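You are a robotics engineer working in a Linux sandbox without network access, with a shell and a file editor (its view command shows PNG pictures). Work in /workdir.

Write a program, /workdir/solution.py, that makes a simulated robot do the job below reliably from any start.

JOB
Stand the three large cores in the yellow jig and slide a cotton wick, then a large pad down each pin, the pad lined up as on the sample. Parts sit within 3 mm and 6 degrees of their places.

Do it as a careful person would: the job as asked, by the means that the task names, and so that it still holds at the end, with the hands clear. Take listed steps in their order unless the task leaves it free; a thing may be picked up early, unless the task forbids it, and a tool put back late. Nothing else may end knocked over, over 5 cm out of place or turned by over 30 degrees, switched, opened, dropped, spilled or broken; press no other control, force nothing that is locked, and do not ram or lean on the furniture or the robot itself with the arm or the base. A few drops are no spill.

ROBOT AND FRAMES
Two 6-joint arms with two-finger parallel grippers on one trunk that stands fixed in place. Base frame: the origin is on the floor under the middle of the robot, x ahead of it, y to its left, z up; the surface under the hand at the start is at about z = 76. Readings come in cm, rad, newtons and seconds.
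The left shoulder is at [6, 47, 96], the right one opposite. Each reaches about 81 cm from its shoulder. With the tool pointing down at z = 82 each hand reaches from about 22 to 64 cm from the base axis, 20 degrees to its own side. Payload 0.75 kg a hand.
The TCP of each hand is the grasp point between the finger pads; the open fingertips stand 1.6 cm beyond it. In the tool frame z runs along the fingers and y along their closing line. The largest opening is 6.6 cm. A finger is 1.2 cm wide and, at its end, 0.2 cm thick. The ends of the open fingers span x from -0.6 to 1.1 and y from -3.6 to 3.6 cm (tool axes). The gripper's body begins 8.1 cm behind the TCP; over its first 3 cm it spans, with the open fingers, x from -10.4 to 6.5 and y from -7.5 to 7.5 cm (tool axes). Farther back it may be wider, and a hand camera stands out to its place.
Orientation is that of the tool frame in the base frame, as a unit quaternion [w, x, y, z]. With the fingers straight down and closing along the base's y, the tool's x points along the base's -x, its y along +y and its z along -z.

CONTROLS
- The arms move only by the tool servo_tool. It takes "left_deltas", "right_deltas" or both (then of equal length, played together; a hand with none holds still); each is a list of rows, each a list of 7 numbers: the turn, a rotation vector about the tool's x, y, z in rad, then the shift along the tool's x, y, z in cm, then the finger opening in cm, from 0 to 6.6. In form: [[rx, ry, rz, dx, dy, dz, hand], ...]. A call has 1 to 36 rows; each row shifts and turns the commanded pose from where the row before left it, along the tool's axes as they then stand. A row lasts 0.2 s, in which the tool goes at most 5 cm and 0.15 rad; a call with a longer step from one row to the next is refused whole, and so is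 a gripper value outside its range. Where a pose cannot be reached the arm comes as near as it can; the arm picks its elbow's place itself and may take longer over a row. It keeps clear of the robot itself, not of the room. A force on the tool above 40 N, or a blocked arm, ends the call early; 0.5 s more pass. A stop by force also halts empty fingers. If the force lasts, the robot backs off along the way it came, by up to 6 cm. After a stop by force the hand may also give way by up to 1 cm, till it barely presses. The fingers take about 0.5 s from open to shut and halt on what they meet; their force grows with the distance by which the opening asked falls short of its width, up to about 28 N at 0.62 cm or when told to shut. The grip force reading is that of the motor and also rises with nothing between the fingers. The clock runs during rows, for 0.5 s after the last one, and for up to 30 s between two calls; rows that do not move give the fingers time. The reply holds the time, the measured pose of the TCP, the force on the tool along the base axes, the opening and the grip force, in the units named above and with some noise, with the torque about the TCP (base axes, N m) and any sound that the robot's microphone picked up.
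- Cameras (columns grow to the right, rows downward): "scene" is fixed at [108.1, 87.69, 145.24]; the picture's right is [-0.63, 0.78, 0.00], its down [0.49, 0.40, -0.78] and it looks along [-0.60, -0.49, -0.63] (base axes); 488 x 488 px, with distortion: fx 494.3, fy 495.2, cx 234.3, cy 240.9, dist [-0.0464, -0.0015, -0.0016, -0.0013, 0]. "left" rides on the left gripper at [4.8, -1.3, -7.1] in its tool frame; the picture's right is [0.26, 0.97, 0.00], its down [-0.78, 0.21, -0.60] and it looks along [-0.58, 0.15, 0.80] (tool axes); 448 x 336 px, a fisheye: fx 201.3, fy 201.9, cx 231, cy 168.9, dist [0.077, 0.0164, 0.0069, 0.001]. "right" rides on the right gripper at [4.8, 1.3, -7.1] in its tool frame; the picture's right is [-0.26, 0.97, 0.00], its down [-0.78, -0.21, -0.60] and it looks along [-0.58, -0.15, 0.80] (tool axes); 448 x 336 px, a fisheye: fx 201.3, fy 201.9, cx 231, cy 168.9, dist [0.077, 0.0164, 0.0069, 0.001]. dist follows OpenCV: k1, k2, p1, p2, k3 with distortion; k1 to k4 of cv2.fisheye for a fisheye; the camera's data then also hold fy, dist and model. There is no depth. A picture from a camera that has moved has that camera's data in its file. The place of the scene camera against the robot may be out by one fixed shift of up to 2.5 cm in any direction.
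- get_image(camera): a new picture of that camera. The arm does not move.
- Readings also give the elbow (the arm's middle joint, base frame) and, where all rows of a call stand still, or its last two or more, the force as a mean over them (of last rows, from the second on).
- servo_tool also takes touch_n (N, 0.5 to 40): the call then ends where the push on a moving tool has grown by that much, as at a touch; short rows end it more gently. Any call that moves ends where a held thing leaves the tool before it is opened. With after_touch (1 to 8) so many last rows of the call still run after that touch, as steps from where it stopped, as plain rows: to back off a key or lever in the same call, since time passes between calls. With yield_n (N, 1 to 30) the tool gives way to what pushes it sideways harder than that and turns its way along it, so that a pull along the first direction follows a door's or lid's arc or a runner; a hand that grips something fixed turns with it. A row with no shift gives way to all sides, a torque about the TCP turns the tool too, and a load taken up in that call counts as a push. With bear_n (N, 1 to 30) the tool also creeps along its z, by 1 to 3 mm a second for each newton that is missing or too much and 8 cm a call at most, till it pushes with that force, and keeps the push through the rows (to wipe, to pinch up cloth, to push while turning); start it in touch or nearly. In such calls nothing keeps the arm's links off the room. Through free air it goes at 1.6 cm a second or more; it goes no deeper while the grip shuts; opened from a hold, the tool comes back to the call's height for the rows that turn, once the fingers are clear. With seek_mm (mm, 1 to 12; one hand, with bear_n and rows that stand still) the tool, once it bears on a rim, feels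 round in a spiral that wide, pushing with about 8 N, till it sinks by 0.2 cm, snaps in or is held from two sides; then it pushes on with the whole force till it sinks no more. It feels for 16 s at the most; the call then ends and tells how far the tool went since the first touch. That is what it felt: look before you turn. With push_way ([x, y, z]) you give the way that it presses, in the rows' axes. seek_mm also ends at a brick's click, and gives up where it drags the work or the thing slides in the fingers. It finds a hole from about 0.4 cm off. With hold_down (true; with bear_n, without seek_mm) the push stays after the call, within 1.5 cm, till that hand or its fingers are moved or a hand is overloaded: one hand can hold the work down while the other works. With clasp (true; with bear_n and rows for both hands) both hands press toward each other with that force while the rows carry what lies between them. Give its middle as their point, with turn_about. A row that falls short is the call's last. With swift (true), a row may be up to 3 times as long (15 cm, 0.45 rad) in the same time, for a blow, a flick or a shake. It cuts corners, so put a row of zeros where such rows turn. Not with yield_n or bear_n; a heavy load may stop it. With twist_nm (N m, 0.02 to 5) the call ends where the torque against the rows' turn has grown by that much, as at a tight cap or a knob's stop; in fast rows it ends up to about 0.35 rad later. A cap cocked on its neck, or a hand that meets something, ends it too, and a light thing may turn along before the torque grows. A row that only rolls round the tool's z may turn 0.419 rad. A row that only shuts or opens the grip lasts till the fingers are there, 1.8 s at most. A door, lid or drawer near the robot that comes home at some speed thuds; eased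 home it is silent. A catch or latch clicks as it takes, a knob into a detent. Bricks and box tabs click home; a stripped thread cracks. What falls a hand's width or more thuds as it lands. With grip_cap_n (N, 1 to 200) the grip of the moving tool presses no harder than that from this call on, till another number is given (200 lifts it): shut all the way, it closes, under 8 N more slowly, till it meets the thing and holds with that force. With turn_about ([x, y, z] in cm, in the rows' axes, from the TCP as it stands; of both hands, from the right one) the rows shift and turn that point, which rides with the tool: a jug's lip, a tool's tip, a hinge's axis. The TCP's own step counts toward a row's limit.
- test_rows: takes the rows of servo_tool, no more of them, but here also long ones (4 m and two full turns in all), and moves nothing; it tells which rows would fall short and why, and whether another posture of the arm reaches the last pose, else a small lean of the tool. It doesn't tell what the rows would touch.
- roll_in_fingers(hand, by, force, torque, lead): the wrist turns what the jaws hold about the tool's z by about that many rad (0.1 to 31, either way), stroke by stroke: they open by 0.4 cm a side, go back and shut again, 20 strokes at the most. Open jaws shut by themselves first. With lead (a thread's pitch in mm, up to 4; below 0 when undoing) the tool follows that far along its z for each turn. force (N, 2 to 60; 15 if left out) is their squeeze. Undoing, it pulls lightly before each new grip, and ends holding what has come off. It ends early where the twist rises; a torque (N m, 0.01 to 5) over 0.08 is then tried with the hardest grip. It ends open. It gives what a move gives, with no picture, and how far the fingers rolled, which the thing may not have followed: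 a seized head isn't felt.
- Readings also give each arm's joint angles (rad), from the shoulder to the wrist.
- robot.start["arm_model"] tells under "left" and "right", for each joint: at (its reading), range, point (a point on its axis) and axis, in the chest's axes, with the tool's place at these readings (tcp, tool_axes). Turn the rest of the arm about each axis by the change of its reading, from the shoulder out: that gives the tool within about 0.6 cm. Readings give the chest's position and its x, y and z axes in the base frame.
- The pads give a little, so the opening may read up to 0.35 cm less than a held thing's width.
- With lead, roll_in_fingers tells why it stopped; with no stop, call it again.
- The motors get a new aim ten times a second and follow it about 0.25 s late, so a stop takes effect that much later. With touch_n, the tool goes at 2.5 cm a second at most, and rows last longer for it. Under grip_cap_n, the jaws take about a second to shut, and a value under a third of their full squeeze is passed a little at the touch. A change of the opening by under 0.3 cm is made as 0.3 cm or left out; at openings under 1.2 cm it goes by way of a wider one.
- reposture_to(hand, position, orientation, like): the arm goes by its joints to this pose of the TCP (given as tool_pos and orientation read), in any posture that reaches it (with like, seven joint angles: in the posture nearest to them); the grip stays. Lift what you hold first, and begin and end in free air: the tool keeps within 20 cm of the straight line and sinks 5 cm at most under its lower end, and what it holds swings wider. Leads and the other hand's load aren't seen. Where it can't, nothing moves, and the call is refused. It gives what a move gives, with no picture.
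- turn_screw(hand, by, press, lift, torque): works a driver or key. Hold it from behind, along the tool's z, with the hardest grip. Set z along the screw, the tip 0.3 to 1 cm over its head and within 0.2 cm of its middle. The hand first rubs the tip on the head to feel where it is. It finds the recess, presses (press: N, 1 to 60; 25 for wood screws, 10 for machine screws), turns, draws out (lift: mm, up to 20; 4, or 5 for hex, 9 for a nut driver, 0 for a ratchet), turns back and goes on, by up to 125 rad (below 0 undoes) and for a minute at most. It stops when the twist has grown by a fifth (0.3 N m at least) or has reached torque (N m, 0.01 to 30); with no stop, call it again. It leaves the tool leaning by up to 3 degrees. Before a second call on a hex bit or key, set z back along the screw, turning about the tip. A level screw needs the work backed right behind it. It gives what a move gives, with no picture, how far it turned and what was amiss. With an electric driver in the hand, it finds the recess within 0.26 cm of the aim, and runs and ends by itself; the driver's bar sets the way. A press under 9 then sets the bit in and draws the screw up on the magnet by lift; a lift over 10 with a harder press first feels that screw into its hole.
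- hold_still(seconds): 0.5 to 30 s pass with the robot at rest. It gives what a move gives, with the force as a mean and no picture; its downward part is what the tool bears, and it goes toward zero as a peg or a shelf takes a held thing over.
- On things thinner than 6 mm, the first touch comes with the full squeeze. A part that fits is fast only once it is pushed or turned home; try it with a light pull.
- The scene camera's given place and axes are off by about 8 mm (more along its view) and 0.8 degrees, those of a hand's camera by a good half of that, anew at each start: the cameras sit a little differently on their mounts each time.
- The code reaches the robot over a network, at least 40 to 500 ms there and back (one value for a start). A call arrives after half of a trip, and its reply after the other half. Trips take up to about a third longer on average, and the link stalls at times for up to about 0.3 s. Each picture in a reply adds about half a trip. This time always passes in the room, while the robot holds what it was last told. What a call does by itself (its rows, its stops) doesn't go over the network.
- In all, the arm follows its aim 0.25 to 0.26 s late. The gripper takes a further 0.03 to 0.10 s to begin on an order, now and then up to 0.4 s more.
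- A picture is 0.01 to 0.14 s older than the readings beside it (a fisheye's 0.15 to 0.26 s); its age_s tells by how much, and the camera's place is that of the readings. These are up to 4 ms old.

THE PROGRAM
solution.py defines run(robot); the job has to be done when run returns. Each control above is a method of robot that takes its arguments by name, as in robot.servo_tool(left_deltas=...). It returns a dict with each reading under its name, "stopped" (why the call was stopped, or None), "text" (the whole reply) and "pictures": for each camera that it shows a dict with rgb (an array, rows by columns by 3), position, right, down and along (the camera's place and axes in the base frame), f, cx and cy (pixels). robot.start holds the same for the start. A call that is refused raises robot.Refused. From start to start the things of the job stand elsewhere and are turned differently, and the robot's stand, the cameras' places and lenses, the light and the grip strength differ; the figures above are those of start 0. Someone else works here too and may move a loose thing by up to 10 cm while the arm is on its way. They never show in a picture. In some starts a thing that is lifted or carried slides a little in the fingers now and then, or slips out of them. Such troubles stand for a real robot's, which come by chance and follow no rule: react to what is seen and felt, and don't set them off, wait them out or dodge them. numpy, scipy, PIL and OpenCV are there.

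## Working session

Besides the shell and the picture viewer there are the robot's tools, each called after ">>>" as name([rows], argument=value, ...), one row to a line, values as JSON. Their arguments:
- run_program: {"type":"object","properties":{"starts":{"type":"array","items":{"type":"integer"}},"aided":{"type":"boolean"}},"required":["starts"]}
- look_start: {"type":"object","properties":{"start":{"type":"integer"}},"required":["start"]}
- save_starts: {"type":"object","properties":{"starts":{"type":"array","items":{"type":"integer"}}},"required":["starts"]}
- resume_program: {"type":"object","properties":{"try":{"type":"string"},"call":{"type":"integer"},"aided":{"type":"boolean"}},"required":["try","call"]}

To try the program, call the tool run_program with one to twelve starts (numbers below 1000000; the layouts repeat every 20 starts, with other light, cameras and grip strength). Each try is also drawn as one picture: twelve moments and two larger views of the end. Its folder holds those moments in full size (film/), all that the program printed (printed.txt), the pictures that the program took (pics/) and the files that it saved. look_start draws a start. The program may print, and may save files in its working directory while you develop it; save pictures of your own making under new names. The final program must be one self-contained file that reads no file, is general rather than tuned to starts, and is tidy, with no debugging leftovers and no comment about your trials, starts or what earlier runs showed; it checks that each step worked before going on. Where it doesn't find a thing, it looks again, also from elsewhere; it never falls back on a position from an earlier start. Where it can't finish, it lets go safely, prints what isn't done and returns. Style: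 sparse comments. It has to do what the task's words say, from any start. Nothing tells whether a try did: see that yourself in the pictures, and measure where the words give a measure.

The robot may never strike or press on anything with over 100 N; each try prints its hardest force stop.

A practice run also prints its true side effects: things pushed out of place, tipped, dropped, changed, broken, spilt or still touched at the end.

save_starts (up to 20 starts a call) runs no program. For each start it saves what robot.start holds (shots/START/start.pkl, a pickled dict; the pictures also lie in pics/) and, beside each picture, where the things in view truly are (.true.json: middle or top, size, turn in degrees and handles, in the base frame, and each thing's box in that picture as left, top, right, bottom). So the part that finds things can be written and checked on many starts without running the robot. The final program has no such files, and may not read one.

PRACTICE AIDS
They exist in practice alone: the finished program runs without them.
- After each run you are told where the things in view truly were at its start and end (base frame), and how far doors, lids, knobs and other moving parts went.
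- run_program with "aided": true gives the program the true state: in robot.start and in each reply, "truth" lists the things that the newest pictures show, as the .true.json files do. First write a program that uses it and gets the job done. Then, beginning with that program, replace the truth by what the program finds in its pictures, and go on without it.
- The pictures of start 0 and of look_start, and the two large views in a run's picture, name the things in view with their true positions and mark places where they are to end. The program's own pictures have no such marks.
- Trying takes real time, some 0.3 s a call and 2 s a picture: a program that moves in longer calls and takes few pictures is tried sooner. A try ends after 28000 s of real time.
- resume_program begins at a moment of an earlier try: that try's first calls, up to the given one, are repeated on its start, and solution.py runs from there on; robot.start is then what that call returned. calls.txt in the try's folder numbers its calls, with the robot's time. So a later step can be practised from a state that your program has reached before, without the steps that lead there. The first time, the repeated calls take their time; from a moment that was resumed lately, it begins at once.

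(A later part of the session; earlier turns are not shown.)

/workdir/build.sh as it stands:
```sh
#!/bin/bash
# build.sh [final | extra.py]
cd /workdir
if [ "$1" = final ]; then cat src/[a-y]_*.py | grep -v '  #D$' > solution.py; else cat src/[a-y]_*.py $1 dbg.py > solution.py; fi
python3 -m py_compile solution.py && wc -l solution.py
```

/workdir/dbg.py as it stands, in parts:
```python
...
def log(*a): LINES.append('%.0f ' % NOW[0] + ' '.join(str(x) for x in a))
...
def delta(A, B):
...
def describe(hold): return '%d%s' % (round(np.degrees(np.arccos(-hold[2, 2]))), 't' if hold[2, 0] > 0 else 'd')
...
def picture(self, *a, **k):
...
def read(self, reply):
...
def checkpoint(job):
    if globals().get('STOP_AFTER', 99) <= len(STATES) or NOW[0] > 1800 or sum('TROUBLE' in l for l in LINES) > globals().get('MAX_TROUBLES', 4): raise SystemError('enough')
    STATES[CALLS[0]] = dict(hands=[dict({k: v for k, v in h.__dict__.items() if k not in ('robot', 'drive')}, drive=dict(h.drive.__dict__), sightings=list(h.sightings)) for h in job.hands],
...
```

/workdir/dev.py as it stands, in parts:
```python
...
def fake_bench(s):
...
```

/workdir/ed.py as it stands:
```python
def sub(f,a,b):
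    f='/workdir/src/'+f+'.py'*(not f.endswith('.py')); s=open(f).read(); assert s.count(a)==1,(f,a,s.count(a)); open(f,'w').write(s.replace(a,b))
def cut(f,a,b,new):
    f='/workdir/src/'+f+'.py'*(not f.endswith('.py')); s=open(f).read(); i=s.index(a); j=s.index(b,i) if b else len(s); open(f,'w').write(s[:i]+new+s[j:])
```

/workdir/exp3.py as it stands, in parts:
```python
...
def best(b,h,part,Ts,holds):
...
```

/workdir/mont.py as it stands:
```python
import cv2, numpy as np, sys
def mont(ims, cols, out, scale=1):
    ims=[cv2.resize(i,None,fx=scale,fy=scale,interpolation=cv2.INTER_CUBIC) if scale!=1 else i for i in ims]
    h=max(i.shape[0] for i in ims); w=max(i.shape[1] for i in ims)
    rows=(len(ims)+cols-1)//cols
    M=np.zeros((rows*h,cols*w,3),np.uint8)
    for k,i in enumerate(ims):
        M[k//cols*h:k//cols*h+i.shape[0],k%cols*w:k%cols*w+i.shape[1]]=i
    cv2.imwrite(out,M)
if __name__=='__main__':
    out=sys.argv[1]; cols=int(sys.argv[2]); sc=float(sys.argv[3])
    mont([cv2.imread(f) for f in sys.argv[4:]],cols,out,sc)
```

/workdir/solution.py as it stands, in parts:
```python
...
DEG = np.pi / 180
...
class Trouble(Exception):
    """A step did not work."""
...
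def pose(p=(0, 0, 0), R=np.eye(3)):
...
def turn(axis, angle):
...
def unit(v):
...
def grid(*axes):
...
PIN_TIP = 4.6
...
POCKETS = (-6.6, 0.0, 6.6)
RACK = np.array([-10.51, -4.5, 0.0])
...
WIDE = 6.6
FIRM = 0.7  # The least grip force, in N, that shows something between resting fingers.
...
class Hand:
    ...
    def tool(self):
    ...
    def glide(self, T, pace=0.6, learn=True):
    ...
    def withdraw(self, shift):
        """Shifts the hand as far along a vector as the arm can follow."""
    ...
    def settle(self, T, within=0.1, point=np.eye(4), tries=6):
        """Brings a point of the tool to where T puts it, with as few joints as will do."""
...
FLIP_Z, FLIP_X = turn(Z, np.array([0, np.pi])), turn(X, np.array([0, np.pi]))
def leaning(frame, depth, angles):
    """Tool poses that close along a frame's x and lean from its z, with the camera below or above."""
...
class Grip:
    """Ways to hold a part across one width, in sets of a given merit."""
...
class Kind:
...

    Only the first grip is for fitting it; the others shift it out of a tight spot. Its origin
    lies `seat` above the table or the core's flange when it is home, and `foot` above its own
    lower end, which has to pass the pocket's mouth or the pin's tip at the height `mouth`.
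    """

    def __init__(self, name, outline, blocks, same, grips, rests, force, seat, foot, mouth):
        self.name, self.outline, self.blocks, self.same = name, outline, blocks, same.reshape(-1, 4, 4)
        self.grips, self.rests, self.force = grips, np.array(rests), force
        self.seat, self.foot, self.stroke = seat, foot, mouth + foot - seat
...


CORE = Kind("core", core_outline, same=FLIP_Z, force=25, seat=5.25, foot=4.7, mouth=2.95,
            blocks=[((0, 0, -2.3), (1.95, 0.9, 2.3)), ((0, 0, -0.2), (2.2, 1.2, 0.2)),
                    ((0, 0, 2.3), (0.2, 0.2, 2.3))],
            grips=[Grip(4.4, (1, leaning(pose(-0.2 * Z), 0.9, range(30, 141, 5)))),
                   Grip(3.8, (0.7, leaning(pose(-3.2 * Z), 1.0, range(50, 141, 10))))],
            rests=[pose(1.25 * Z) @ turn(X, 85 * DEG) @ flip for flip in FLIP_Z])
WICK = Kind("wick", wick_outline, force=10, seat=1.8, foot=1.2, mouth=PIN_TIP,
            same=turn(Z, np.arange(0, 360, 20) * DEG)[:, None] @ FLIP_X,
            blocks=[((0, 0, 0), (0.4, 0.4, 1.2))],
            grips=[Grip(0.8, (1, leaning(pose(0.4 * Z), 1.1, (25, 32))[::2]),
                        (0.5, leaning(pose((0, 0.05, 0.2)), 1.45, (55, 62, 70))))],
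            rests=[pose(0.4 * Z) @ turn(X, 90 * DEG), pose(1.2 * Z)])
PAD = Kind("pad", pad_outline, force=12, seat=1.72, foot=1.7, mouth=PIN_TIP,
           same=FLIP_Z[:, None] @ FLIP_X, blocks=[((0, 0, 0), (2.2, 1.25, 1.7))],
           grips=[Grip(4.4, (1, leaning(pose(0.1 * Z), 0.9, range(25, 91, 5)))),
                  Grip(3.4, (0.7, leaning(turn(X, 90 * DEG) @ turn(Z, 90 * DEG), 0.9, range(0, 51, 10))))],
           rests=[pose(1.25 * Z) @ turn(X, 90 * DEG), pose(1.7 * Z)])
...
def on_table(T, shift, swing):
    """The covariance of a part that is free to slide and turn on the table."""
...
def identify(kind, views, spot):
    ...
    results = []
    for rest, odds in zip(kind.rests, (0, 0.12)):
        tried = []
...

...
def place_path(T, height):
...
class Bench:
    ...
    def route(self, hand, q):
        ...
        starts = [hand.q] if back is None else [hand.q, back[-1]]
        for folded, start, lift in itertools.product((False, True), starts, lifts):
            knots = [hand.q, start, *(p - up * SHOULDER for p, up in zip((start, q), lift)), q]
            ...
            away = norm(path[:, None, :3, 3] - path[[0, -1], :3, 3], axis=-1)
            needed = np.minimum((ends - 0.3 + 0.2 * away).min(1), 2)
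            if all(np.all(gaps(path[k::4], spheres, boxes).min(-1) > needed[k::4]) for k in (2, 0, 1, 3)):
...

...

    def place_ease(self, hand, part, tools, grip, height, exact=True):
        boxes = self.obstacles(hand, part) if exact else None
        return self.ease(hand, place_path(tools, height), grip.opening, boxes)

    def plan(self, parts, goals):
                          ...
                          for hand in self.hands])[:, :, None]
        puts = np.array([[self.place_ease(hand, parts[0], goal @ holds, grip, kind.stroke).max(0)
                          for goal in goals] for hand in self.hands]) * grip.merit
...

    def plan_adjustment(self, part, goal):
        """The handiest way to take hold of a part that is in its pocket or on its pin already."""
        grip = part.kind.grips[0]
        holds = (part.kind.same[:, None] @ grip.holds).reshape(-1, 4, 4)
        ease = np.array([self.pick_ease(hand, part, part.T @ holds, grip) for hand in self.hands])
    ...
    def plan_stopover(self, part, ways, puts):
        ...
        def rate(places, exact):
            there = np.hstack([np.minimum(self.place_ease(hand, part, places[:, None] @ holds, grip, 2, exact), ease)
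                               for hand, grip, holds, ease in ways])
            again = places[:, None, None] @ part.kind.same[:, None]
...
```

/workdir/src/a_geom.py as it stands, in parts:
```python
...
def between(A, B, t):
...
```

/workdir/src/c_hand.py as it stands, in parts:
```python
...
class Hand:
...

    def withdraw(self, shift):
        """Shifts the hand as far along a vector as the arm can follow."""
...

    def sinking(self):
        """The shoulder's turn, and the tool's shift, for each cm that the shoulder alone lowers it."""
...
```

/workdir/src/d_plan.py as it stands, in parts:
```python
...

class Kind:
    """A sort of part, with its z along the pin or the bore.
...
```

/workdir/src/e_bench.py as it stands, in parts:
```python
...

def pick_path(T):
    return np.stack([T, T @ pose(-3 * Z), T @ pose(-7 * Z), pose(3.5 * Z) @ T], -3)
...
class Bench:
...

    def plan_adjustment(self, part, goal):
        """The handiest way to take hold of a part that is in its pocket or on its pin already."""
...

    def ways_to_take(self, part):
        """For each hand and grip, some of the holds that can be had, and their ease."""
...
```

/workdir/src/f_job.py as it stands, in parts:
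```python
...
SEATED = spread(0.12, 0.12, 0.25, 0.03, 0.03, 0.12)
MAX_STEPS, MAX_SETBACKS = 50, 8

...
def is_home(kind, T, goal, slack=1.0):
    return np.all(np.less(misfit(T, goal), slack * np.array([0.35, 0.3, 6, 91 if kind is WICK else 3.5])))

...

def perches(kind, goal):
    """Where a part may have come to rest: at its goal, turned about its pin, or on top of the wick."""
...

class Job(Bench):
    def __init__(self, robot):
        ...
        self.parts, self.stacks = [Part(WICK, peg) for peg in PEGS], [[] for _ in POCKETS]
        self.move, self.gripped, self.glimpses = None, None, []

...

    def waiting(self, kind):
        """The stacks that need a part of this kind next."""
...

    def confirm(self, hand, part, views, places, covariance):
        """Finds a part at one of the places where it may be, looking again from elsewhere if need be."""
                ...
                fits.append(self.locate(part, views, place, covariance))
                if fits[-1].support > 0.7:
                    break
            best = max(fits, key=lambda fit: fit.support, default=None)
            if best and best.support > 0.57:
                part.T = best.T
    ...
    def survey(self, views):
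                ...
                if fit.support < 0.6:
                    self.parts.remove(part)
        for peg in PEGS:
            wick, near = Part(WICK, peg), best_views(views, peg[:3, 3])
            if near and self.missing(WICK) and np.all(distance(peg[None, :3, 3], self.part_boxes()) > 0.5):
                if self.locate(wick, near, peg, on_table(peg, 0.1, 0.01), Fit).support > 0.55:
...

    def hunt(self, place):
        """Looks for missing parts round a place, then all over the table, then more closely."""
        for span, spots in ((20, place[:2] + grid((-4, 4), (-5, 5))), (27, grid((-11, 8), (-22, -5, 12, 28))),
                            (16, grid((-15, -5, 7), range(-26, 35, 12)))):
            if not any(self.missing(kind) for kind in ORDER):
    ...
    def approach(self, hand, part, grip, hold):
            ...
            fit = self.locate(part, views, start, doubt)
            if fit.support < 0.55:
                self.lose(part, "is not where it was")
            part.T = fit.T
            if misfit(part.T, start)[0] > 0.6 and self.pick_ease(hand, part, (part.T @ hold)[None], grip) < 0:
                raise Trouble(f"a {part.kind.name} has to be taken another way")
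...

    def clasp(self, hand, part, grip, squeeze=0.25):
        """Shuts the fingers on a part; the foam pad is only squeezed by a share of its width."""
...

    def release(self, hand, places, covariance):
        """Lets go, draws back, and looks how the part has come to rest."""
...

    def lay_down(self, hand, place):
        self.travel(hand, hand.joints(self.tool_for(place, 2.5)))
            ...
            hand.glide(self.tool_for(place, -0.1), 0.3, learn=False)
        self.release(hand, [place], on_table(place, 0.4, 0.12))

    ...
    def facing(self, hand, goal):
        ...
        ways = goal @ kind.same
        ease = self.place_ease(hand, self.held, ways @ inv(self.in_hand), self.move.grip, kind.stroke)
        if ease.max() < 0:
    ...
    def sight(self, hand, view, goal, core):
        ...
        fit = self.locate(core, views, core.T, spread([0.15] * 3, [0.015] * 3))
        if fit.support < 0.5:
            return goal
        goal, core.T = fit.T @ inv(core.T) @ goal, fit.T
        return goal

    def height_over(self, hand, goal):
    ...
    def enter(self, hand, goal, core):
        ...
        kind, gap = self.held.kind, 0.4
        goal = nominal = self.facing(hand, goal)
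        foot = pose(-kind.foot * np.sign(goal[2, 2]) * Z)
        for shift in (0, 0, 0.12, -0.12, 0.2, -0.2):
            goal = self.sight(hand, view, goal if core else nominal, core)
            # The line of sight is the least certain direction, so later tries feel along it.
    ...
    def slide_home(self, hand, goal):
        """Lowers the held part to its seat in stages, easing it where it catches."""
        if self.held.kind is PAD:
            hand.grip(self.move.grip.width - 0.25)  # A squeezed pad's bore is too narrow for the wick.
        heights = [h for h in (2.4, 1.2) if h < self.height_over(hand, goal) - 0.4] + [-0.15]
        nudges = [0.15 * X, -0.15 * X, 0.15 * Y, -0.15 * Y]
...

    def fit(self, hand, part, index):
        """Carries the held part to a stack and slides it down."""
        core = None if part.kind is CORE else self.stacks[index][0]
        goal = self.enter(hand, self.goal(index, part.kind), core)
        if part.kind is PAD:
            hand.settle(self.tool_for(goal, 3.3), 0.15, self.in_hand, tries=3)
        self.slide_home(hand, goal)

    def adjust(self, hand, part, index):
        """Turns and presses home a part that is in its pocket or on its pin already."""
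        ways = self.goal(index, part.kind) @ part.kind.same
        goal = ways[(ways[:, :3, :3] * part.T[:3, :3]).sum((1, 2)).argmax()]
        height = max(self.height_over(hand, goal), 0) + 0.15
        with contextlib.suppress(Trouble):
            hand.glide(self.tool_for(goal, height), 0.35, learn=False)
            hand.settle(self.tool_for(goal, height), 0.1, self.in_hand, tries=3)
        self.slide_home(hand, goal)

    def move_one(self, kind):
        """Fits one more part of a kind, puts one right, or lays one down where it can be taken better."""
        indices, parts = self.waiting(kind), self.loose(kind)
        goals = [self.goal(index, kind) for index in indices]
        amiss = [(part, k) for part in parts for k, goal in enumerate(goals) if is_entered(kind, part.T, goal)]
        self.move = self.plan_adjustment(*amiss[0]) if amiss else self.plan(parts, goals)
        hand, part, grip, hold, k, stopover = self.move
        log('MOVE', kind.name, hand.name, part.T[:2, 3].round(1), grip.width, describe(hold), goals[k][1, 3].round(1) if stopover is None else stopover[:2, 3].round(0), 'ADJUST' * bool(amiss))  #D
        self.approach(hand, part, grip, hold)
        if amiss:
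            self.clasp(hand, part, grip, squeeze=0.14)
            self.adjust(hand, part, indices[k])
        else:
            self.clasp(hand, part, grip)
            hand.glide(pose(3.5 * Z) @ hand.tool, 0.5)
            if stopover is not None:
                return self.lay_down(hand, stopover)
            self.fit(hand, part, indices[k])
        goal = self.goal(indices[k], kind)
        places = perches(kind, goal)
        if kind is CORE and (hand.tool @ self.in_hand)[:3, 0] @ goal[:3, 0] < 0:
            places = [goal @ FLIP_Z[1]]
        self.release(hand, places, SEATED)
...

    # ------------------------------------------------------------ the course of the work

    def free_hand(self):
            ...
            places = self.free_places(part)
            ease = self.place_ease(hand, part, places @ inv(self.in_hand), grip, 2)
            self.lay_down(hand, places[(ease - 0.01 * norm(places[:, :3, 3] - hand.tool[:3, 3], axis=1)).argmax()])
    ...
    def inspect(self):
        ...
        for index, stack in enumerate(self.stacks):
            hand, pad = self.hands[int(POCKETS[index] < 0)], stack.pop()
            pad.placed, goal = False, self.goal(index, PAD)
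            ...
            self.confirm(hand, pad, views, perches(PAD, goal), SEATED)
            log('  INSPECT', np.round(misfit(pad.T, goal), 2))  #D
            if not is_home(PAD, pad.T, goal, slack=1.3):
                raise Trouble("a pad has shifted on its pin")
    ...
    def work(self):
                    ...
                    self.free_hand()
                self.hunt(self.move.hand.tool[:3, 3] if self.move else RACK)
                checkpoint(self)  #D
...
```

```bash
cd /workdir; export OMP_NUM_THREADS=1; cat > e1.py <<'E'
from ed import *
# kinds
sub('d_plan','''    Only the first grip is for fitting it; the others shift it out of a tight spot. Its origin
    lies `seat` above the table or the core's flange when it is home, and `foot` above its own
    lower end, which has to pass the pocket's mouth or the pin's tip at the height `mouth`.
    """

    def __init__(self, name, outline, blocks, same, grips, rests, force, seat, foot, mouth):''','''    The first grip is for fitting it, the last for putting it right; any may shift it out of a
    tight spot. Its origin lies `seat` above the table or the core's flange when it is home, and
    `foot` above its own lower end, which has to pass the pocket's mouth or the pin's tip at the
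    height `mouth`. At home it may be turned by `swing` degrees.
    """

    def __init__(self, name, outline, blocks, same, grips, rests, force, seat, foot, mouth, swing):''')
sub('d_plan',"self.grips, self.rests, self.force = grips, np.array(rests), force","self.grips, self.rests, self.force, self.swing = grips, np.array(rests), force, swing")
sub('d_plan',"foot=4.7, mouth=2.95,","foot=4.7, mouth=2.95, swing=4.5,")
sub('d_plan',"range(50, 141, 10))))],\n            rests=[pose(1.25 * Z) @ turn(X, 85 * DEG) @ flip for flip in FLIP_Z])",
 "range(50, 141, 10)))),\n                   Grip(2.45, (0.7, leaning(pose(-0.2 * Z) @ turn(Z, 90 * DEG), 1.1, (0, 10, 20))))],\n            rests=[*(pose(1.25 * Z) @ turn(X, 85 * DEG) @ FLIP_Z), pose(4.7 * Z)])")
sub('d_plan',"foot=1.2, mouth=PIN_TIP,","foot=1.2, mouth=PIN_TIP, swing=91,")
sub('d_plan',"foot=1.7, mouth=PIN_TIP,","foot=1.7, mouth=PIN_TIP, swing=2.5,")
sub('d_plan',"range(0, 51, 10))))],","range(0, 51, 10)))),\n                  Grip(2.5, (0.7, leaning(turn(Z, 90 * DEG), 1.1, (0, 10, 20))))],")
sub('d_plan',"zip(kind.rests, (0, 0.12))","zip(kind.rests, (0, 0.12, 0.12))")
# bench
sub('e_bench','''        for folded, start, lift in itertools.product((False, True), starts, lifts):''','''        for room, folded, start, lift in itertools.product((2, 0.6), (False, True), starts, lifts):''')
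sub('e_bench',"needed = np.minimum((ends - 0.3 + 0.2 * away).min(1), 2)","needed = np.minimum((ends - 0.3 + 0.1 * room * away).min(1), room)")
sub('e_bench','''    def place_ease(self, hand, part, tools, grip, height, exact=True):
        boxes = self.obstacles(hand, part) if exact else None
        return self.ease(hand, place_path(tools, height), grip.opening, boxes)''','''    def place_ease(self, hand, part, tools, opening, height, exact=True):
        return self.ease(hand, place_path(tools, height), opening, self.obstacles(hand, part) if exact else None)''')
sub('e_bench',"goal @ holds, grip, kind.stroke)","goal @ holds, grip.opening, kind.stroke)")
sub('e_bench',"""np.minimum(self.place_ease(hand, part, places[:, None] @ holds, grip, 2, exact), ease)
                               for hand, grip, holds, ease in ways])""","""self.place_ease(hand, part, places[:, None] @ holds, grip.opening, 2, exact)
                               .clip(None, ease) for hand, grip, holds, ease in ways])""")
sub('e_bench',"        grip = part.kind.grips[0]\n        holds = (part.kind.same","        grip = part.kind.grips[-1]\n        holds = (part.kind.same")
# job
sub('f_job',"MAX_STEPS, MAX_SETBACKS = 50, 8","NARROW = 5.2  # The widest opening that has room between two stacks.\nMAX_STEPS, MAX_SETBACKS = 50, 8")
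sub('f_job',"np.array([0.35, 0.3, 6, 91 if kind is WICK else 3.5])","np.array([0.35, 0.3, 6, kind.swing])")
cut('f_job',"def perches(","class Job",'''def home(index, kind):
    return SEATS[index] if kind is CORE else SEATS[index] @ pose(kind.seat * Z)


def perches(kind, goal):
    """Where a part may have come to rest: at its goal, turned about its pin, or on top of the wick."""
    if kind is not PAD:
        return [goal]
    return [pose(up * Z) @ goal @ turn(Z, yaw * DEG) for up in (0, 2.9) for yaw in (0, 30, -30, 60, -60, 90)]


''')
cut('f_job',"        self.move, self.gripped, self.glimpses = None","    def waiting",'''        self.move, self.gripped, self.glimpses, self.lost_at = None, None, [], RACK

''')
sub('f_job','''    def confirm(self''','''    def look_down(self, hand, point):
        """A picture from well above a point, which shows how a pad is turned, by either hand."""
        for hand in sorted(self.hands, key=lambda other: other is not hand):
            hand.opening = WIDE
            view = self.look(hand, point, 15, steep=(58, 70))
            if view:
                return [view]
        return []

    def confirm(self''')
sub('f_job','''            if best and best.support > 0.57:''','''            if best and best.support > (0.57 if again else 0.68):''')
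sub('f_job',"if fits[-1].support > 0.7:","if fits[-1].support > 0.75:")
sub('f_job','''    def hunt(self, place):
        """Looks for missing parts round a place, then all over the table, then more closely."""
        for span, spots in ((20, place[:2] + grid((-4, 4), (-5, 5))), (27, grid((-11, 8), (-22, -5, 12, 28))),
''','''    def check_others(self, view, part):
        """Notices in passing when a part that lay nearby has gone."""
        for other in self.loose(CORE) + self.loose(PAD):
            if other is not part and norm((other.T - view.T)[:3, 3]) < 28:
                fit = self.locate(other, [view], other.T, on_table(other.T, 0.3, 0.1), Fit)
                if fit.count > 40 and fit.support < 0.35:
                    self.lose(other, "has been moved")

    def hunt(self):
        """Looks for missing parts where one was lost, then all over the table, then more closely."""
        for span, spots in ((20, self.lost_at[:2] + grid((-4, 4), (-5, 5))),
                            (27, grid((-11, 8), (-22, -5, 12, 28))),
''')
sub('f_job','''        self.parts.remove(part)
        raise Trouble(f"a {part.kind.name} {why}")''','''        self.parts.remove(part)
        self.lost_at = part.T[:3, 3]
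        raise Trouble(f"a {part.kind.name} {why}")''')
sub('f_job','''            if fit.support < 0.55:
                self.lose(part, "is not where it was")
            part.T = fit.T
''','''            if fit.support < 0.58:
                self.lose(part, "is not where it was")
            part.T = fit.T
            if back and not self.setbacks:
                self.check_others(views[0], part)
''')
cut('f_job',"    def release(","    def lay_down",'''    def release(self, hand, opening):
        """Lets go and draws back; gives a picture from there."""
        self.held = None
        hand.grip(opening)
        hand.withdraw(-4 * hand.tool[:3, 2])
        return hand.picture()

''')
sub('f_job','''        self.release(hand, [place], on_table(place, 0.4, 0.12))''','''        part, self.held.T = self.held, place
        self.confirm(hand, part, [self.release(hand, self.move.grip.opening)], [place], on_table(place, 0.4, 0.12))''')
sub('f_job',"ways @ inv(self.in_hand), self.move.grip, kind.stroke)","ways @ inv(self.in_hand), self.move.grip.width + 0.3, kind.stroke)")
sub('f_job','''        if fit.support < 0.5:
            return goal
        goal, core.T = fit.T @ inv(core.T) @ goal, fit.T
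        return goal
''','''        return fit.T @ inv(core.T) @ goal if fit.support > 0.5 else goal
''')
sub('f_job',"goal = nominal = self.facing(hand, goal)\n        foot = pose(-kind.foot * np.sign(goal[2, 2]) * Z)","nominal = self.facing(hand, goal)\n        foot = pose(-kind.foot * np.sign(nominal[2, 2]) * Z)")
sub('f_job',"self.sight(hand, view, goal if core else nominal, core)","self.sight(hand, view, nominal, core)")
sub('f_job','''        if self.held.kind is PAD:
            hand.grip(self.move.grip.width - 0.25)  # A squeezed pad's bore is too narrow for the wick.
''','')
cut('f_job',"    def fit(self","    # ------------------------------------------------------------ the course",'''    def fit(self, hand, part, index):
        """Carries the held part to a stack and slides it down."""
        core = None if part.kind is CORE else self.stacks[index][0]
        goal = self.enter(hand, home(index, part.kind), core)
        if part.kind is PAD:
            # A squeezed pad's bore is too narrow for the wick. Eased, it may slide down by itself.
            hand.settle(self.tool_for(goal, 3.4), 0.15, self.in_hand, tries=3)
            for squeeze in (0.75, 0.4):
                hand.grip(self.move.grip.width - squeeze)
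            log('  eased', hand.width, hand.pinch)  #D
            if hand.pinch < FIRM / 2:
                return
        self.slide_home(hand, goal)

    def adjust(self, hand, part, index):
        """Turns and presses home a part that is in its pocket or on its pin already."""
        ways = home(index, part.kind) @ part.kind.same
        goal = ways[(ways[:, :3, :3] * part.T[:3, :3]).sum((1, 2)).argmax()]
        if misfit(part.T, goal)[0] < 0.3:
            goal[:2, 3] = part.T[:2, 3]
        height = self.height_over(hand, goal)
        with contextlib.suppress(Trouble):
            hand.glide(self.tool_for(goal, height + 0.1), 0.35, learn=False)
            hand.settle(self.tool_for(goal, height + 0.1), 0.07, self.in_hand, tries=4)
        log('  turned', delta(goal, hand.tool @ self.in_hand), hand.force, hand.width, hand.pinch)  #D
        if height > 0.2:
            self.slide_home(hand, goal)

    def finish(self, hand, part, index):
        """Lets go of a fitted part and looks how it sits; tells whether it is home."""
        goal = home(index, part.kind)
        if part.kind is CORE and (hand.tool @ self.in_hand)[:3, 0] @ goal[:3, 0] < 0:
            goal = goal @ FLIP_Z[1]
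        part.T = goal
        views = [self.release(hand, min(self.move.grip.opening, NARROW))]
        if part.kind is PAD and unit((views[0].T - goal)[:3, 3])[2] < 0.8:
            views = self.look_down(hand, goal[:3, 3])
        self.confirm(hand, part, views, perches(part.kind, goal), SEATED)
        log('  misfit', np.round(misfit(part.T, goal), 2))  #D
        if not is_home(part.kind, part.T, goal, slack=min(1 + 0.15 * self.setbacks, 1.5)):
            return False
        self.stacks[index].append(part)
        part.T, part.placed, self.setbacks = goal, True, 0
        return True

    def move_one(self, kind):
        """Fits one more part of a kind, puts one right, or lays one down where it can be taken better."""
        indices, parts = self.waiting(kind), self.loose(kind)
        goals = [home(index, kind) for index in indices]
        amiss = [(part, k) for part in parts for k, goal in enumerate(goals) if is_entered(kind, part.T, goal)]
        self.move = self.plan_adjustment(*amiss[0]) if amiss else self.plan(parts, goals)
        hand, part, grip, hold, k, stopover = self.move
        log('MOVE', kind.name, hand.name, part.T[:2, 3].round(1), grip.width, describe(hold), goals[k][1, 3].round(1) if stopover is None else stopover[:2, 3].round(0), 'ADJUST' * bool(amiss))  #D
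        self.approach(hand, part, grip, hold)
        self.clasp(hand, part, grip, squeeze=0.14 if amiss else 0.25)
        if amiss:
            self.adjust(hand, part, indices[k])
        else:
            hand.glide(pose(3.5 * Z) @ hand.tool, 0.5)
            if stopover is not None:
                return self.lay_down(hand, stopover)
            self.fit(hand, part, indices[k])
        if not self.finish(hand, part, indices[k]) and amiss:
            raise Trouble(f"a {kind.name} does not sit right yet")

''')
sub('f_job',"def clasp(self, hand, part, grip, squeeze=0.25):","def clasp(self, hand, part, grip, squeeze):")
sub('f_job',"places @ inv(self.in_hand), grip, 2)","places @ inv(self.in_hand), grip.opening, 2)")
sub('f_job','''                self.parts.remove(part)
            self.held = None
''','''                self.parts.remove(part)
                self.lost_at = hand.tool[:3, 3]
            self.held = None
''')
cut('f_job',"            hand, pad = self.hands[int(POCKETS","            log('  INSPECT'",'''            hand, pad, goal = self.move.hand, stack.pop(), home(index, PAD)
            pad.placed = False
            self.confirm(hand, pad, self.look_down(hand, goal[:3, 3]), perches(PAD, goal), SEATED)
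''')
sub('f_job',"slack=1.3)","slack=1.6)")
sub('f_job',"self.hunt(self.move.hand.tool[:3, 3] if self.move else RACK)","self.hunt()")
E
python3 e1.py; sed -i "s/globals().get('MAX_TROUBLES', 4)/globals().get('MAX_TROUBLES', 8)/" dbg.py; grep -n "self.goal\|\.goal(" src/*.py; ./build.sh; python3 -c "import ast;ast.parse(open('solution.py').read())"; cat tplan.py | head -30; grep -n "hand.opening < grip.opening" -B8 -A10 src/f_job.py
```

```text
1632 solution.py
exec(open('dev.py').read())
for s in map(int,sys.argv[1:]):
    b=fake_bench(s); out=[]; t0=time.time()
    for kind in(CORE,WICK,PAD):
        goals=[pose((0,y,5.25+(0 if kind is CORE else kind.seat)))@turn(Z,90*DEG) for y in POCKETS]
        for it in range(8):
            parts=[p for p in b.parts if p.kind is kind and not p.placed]
            if not goals: break
            try: h,p,grip,hold,g,S=b.plan(parts,goals)
            except Trouble as e: out.append('FAIL'); break
            e=b.pick_ease(h,p,(p.T@hold)[None],grip)[0]
            if S is None:
                e2=b.place_ease(h,p,goals[g]@kind.same@hold,grip,kind.stroke).max()
                p.T=goals.pop(g); p.placed=True; out.append('%s%s%.1f/%.1f'%(h.name[0].upper(),describe(hold),e,e2))
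            else: p.T=S; out.append('(%s%s%s%.1f %d,%d)'%(h.name[0],'*'*kind.grips.index(grip),describe(hold),e,S[0,3],S[1,3]))
        out.append('|')
    print(s,*out,'%.0fs'%(time.time()-t0),flush=True)
389-    def free_hand(self):
390-        """Lays down what is still held after a step has gone wrong, and draws the hand back."""
391-        hand, part, grip = self.move.hand, self.held, self.move.grip
392-        if part is not None and self.is_holding(hand):
393-            hand.withdraw(np.clip(12.5 - (hand.tool @ self.in_hand)[2, 3], 1, 6) * Z)
394-            places = self.free_places(part)
395-            ease = self.place_ease(hand, part, places @ inv(self.in_hand), grip.opening, 2)
396-            self.lay_down(hand, places[(ease - 0.01 * norm(places[:, :3, 3] - hand.tool[:3, 3], axis=1)).argmax()])
397:        elif hand.opening < grip.opening or part is not None:
398-            if part is not None:
399-                self.parts.remove(part)
400-                self.lost_at = hand.tool[:3, 3]
401-            self.held = None
402-            hand.grip(grip.opening)
403-            hand.withdraw(-4 * hand.tool[:3, 2])
404-
405-    def inspect(self):
406-        """Looks over the finished stacks; a pad that is amiss is taken off the list of those done."""
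407-        for index, stack in enumerate(self.stacks):
```

```bash
cd /workdir; export OMP_NUM_THREADS=1; python3 - <<'E'
from ed import *
sub('f_job',"elif hand.opening < grip.opening or part is not None:","elif hand.opening < grip.width + 0.5 or part is not None:")
E
cat > t5.py <<'E'
exec(open('dev.py').read())
for s in range(0,20,2):
    b=fake_bench(s); b.parts=[]
    for i in range(3):
        for K in ORDER: p=Part(K,home(i,K)); p.placed=True; b.parts.append(p)
    out=[]
    for i in range(3):
        pad=b.parts[3*i+2]; r=[]
        for yaw in(0,25,-25,70):
            pad.T=home(i,PAD)@turn(Z,yaw*DEG)
            try:
                m=b.plan_adjustment(pad,0); r.append('%s%s:%.1f/%.1f'%(m.hand.name[0],describe(m.hold),b.pick_ease(m.hand,pad,(pad.T@m.hold)[None],m.grip)[0],leeway(m.hand.joints(home(i,PAD)@m.hold))))
            except Trouble: r.append('FAIL')
        pad.T=home(i,PAD)
        out.append(' '.join(r)+' '+''.join('y' if b.viewpoint(h,pad.T[:3,3],15,steep=(58,70)) is not None else 'n' for h in b.hands))
    print(s,b.hands[0].base[:2,3],' | '.join(out))
E
python3 t5.py
```

```text
0 [-53.5   2. ] r20t:0.7/0.3 FAIL r20t:1.0/0.3 r20d:0.5/-0.2 yy | FAIL FAIL r20t:0.4/-0.2 FAIL yy | l20t:0.3/0.1 l20t:0.7/0.1 FAIL l20t:0.7/0.1 yy
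2 [-43.5  12. ] r0d:1.0/0.6 r0d:1.0/0.6 r0d:1.0/0.6 r0d:1.0/0.6 yy | r0d:1.0/0.5 r0d:1.0/0.5 r0d:1.0/0.5 r0d:1.0/0.5 yy | r10d:1.0/0.4 r10d:1.0/0.4 r10d:1.0/0.4 r10d:1.0/0.2 yy
4 [-48.5   2. ] r10t:1.0/0.4 r20t:0.9/0.4 r10d:1.0/0.3 r20d:1.0/-0.2 yy | r20t:0.7/0.3 l20t:0.5/0.1 r20d:0.9/0.2 l20t:0.3/0.1 yy | l20t:0.9/0.3 l20d:1.0/0.3 l20t:0.5/0.3 l20d:1.0/0.3 yy
6 [-43.5   2. ] r0d:1.0/0.4 r0d:1.0/0.4 r0d:1.0/0.4 r0d:1.0/0.4 yy | r20d:1.0/0.4 l20d:1.0/0.3 r20d:1.0/0.4 l20d:0.8/0.3 yy | l10d:1.0/0.4 l10d:1.0/0.4 l20d:1.0/0.5 l10d:1.0/0.4 yy
8 [-43.5   2. ] r0d:1.0/0.4 r0d:1.0/0.4 r0d:1.0/0.4 r0d:1.0/0.4 yy | r20d:1.0/0.4 l20d:1.0/0.3 r20d:1.0/0.4 l20d:0.8/0.3 yy | l10d:1.0/0.4 l10d:1.0/0.4 l20d:1.0/0.5 l10d:1.0/0.4 yy
10 [-48.5   2. ] r10t:1.0/0.4 r20t:0.9/0.4 r10d:1.0/0.3 r20d:1.0/-0.2 yy | r20t:0.7/0.3 l20t:0.5/0.1 r20d:0.9/0.2 l20t:0.3/0.1 yy | l20t:0.9/0.3 l20d:1.0/0.3 l20t:0.5/0.3 l20d:1.0/0.3 yy
12 [-43.5   2. ] r0d:1.0/0.4 r0d:1.0/0.4 r0d:1.0/0.4 r0d:1.0/0.4 yy | r20d:1.0/0.4 l20d:1.0/0.3 r20d:1.0/0.4 l20d:0.8/0.3 yy | l10d:1.0/0.4 l10d:1.0/0.4 l20d:1.0/0.5 l10d:1.0/0.4 yy
14 [-48.5  -3. ] r20t:0.9/0.3 r20t:0.4/0.3 r20d:1.0/0.3 r20d:0.5/-0.2 yy | l20t:0.8/0.3 l20d:1.0/0.3 r20t:0.4/-0.1 l20d:0.9/0.3 yy | l10d:1.0/0.4 l10d:1.0/0.4 l20t:0.9/0.4 l10d:1.0/0.4 yy
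16 [-43.5   2. ] r0d:1.0/0.4 r0d:1.0/0.4 r0d:1.0/0.4 r0d:1.0/0.4 yy | r20d:1.0/0.4 l20d:1.0/0.3 r20d:1.0/0.4 l20d:0.8/0.3 yy | l10d:1.0/0.4 l10d:1.0/0.4 l20d:1.0/0.5 l10d:1.0/0.4 yy
18 [-43.5   2. ] r0d:1.0/0.4 r0d:1.0/0.4 r0d:1.0/0.4 r0d:1.0/0.4 yy | r20d:1.0/0.4 l20d:1.0/0.3 r20d:1.0/0.4 l20d:0.8/0.3 yy | l10d:1.0/0.4 l10d:1.0/0.4 l20d:1.0/0.5 l10d:1.0/0.4 yy
```

```bash
cd /workdir; export OMP_NUM_THREADS=1; python3 - <<'E'
from ed import *
sub('d_plan',"Grip(2.45, (0.7, leaning(pose(-0.2 * Z) @ turn(Z, 90 * DEG), 1.1, (0, 10, 20))))","across(2.45, -0.2)")
sub('d_plan',"Grip(2.5, (0.7, leaning(turn(Z, 90 * DEG), 1.1, (0, 10, 20))))","across(2.5, 0)")
sub('d_plan','''class Kind:''','''def across(width, height):
    """A grip from above on the long sides of an oval part, the more upright the better."""
    frame = pose(height * Z) @ turn(Z, 90 * DEG)
    return Grip(width, *((0.7 - 0.004 * angle, leaning(frame, 1.1, [angle])) for angle in range(0, 61, 10)))


class Kind:''')
cut('e_bench',"    def plan_adjustment","    def ways_to_take",'''    def plan_adjustment(self, part, goal, number):
        """The handiest way to take hold of a part that is in its pocket or on its pin already."""
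        grip = part.kind.grips[-1]
        holds = (part.kind.same[:, None] @ grip.holds).reshape(-1, 4, 4)
        ease = np.array([self.pick_ease(hand, part, part.T @ holds, grip)
                         * (0.2 + self.pick_ease(hand, part, likest(part, goal) @ holds, grip).clip(0))
                         for hand in self.hands])
        h, k = np.unravel_index((ease * np.tile(grip.merit, len(part.kind.same))).argmax(), ease.shape)
        if ease[h, k] < 0:
            raise Trouble(f"a {part.kind.name} cannot be taken hold of to put it right")
        return Move(self.hands[h], part, grip, holds[k], number, None)

''')
sub('e_bench','''def pick_path(T):''','''def likest(part, goal):
    """Of the like ways for a part to sit at a goal, the one nearest to how it is turned now."""
    ways = goal @ part.kind.same
    return ways[(ways[:, :3, :3] * part.T[:3, :3]).sum((1, 2)).argmax()]


def pick_path(T):''')
cut('c_hand',"    def withdraw","    def sinking",'''    def towards(self, T, pace=0.7, learn=True):
        """Goes as far towards a pose as the arm can follow."""
        for share in (1, 0.75, 0.5, 0.25):
            path = self.straight(between(self.tool, T, share), pace)
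            if path is not None:
                return self.follow(path, learn)

    def withdraw(self, shift):
        self.towards(pose(shift) @ self.tool)

''')
sub('f_job','''        ways = home(index, part.kind) @ part.kind.same
        goal = ways[(ways[:, :3, :3] * part.T[:3, :3]).sum((1, 2)).argmax()]
''','''        goal = likest(part, home(index, part.kind))
''')
sub('f_job',"hand.glide(self.tool_for(goal, height + 0.1), 0.35, learn=False)","hand.towards(self.tool_for(goal, height + 0.1), 0.35, learn=False)")
sub('f_job',"amiss = [(part, k) for part in parts for k, goal in enumerate(goals) if is_entered(kind, part.T, goal)]","amiss = [(part, goal, k) for part in parts for k, goal in enumerate(goals)\n                 if is_entered(kind, part.T, goal)]")
E
sed -i 's/b.plan_adjustment(pad,0)/b.plan_adjustment(pad,home(i,PAD),0)/; s/range(0,20,2)/range(20)/' t5.py; python3 t5.py | sort -u -k2,3
```

```text
6 [-43.5   2. ] r0d:1.0/0.4 r0d:1.0/0.4 r0d:1.0/0.4 r0d:1.0/0.4 yy | r20d:1.0/0.4 r20d:0.8/0.4 r20d:1.0/0.4 l20d:0.8/0.3 yy | l10d:1.0/0.4 l10d:1.0/0.4 l10t:1.0/0.4 l10d:1.0/0.4 yy
13 [-43.5  -3. ] r10d:1.0/0.4 r20t:1.0/0.4 r10d:1.0/0.4 l30d:0.5/0.3 yy | l10t:1.0/0.3 l10d:1.0/0.3 l20d:0.9/0.4 l10t:1.0/0.3 yy | l0d:1.0/0.4 l0d:1.0/0.4 l0d:1.0/0.4 l0d:1.0/0.4 yy
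5 [-43.5  -8. ] l20d:1.0/0.4 l20d:1.0/0.4 r30d:1.0/0.4 l20d:1.0/0.4 yy | l0d:1.0/0.4 l0d:1.0/0.4 l0d:1.0/0.4 l0d:1.0/0.4 yy | l0d:1.0/0.6 l0d:1.0/0.5 l0d:1.0/0.6 l0d:1.0/0.5 yy
2 [-43.5  12. ] r0d:1.0/0.6 r0d:1.0/0.6 r0d:1.0/0.6 r0d:1.0/0.6 yy | r0d:1.0/0.5 r0d:1.0/0.5 r0d:1.0/0.5 r0d:1.0/0.5 yy | r10d:1.0/0.4 r10d:1.0/0.4 r10d:1.0/0.4 r0d:0.8/0.3 yy
1 [-48.5   2. ] r10t:1.0/0.4 r20t:0.9/0.4 r10d:1.0/0.3 r0d:0.5/0.2 yy | r40t:1.0/0.4 l30d:0.7/0.2 r30d:0.8/0.3 l30d:0.4/0.2 yy | l20t:0.9/0.3 l20d:1.0/0.3 l20t:0.5/0.3 l20t:1.0/0.3 yy
7 [-48.5   7. ] r0d:1.0/0.4 r0d:1.0/0.4 r0d:1.0/0.4 r0d:1.0/0.4 yy | r20d:1.0/0.4 r20d:0.7/0.4 r20d:1.0/0.4 r20d:0.8/-0.2 yy | r30d:0.8/0.3 l30d:1.0/0.2 r30d:0.8/0.3 l30d:0.9/0.2 yy
9 [-48.5  -3. ] r30d:1.0/0.4 r30t:0.5/0.4 r30d:1.0/0.4 l40d:0.4/0.2 yy | l30t:1.0/0.4 l20d:1.0/0.3 r30d:0.7/0.2 l20d:0.9/0.3 yy | l10d:1.0/0.4 l10d:1.0/0.4 l10t:0.9/0.4 l10d:1.0/0.4 yy
0 [-53.5   2. ] r40t:0.9/0.3 r40d:0.1/0.3 r30t:1.0/0.3 r20d:0.5/-0.2 yy | r40t:0.6/0.2 l40d:0.2/0.0 r30d:0.6/0.1 l40d:0.3/0.0 yy | l30d:0.3/0.2 l30d:1.0/0.2 r40d:0.2/-0.2 l30d:1.0/0.2 yy
17 [-53.5  -3. ] r40t:0.7/0.2 l40d:0.2/-0.1 r40d:0.9/0.2 l40t:0.2/-0.0 yy | l30t:0.5/0.2 l30d:0.7/0.2 r40d:0.2/-0.0 l30d:0.5/0.2 yy | l20t:0.8/0.3 l20t:1.0/0.3 l30d:0.1/0.3 l20d:1.0/0.3 yy
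15 [-53.5  -8. ] r50t:0.4/0.1 l30d:0.6/0.1 r40t:0.8/0.1 l40d:0.4/0.2 yy | l30t:0.9/0.3 l20t:0.9/0.2 l40d:0.0/0.3 l20d:0.9/0.2 yy | l20d:1.0/0.4 l10t:1.0/0.3 l20d:0.7/0.4 l20d:1.0/0.4 yy
```

```bash
cd /workdir; ./build.sh
```

```text
1649 solution.py
```

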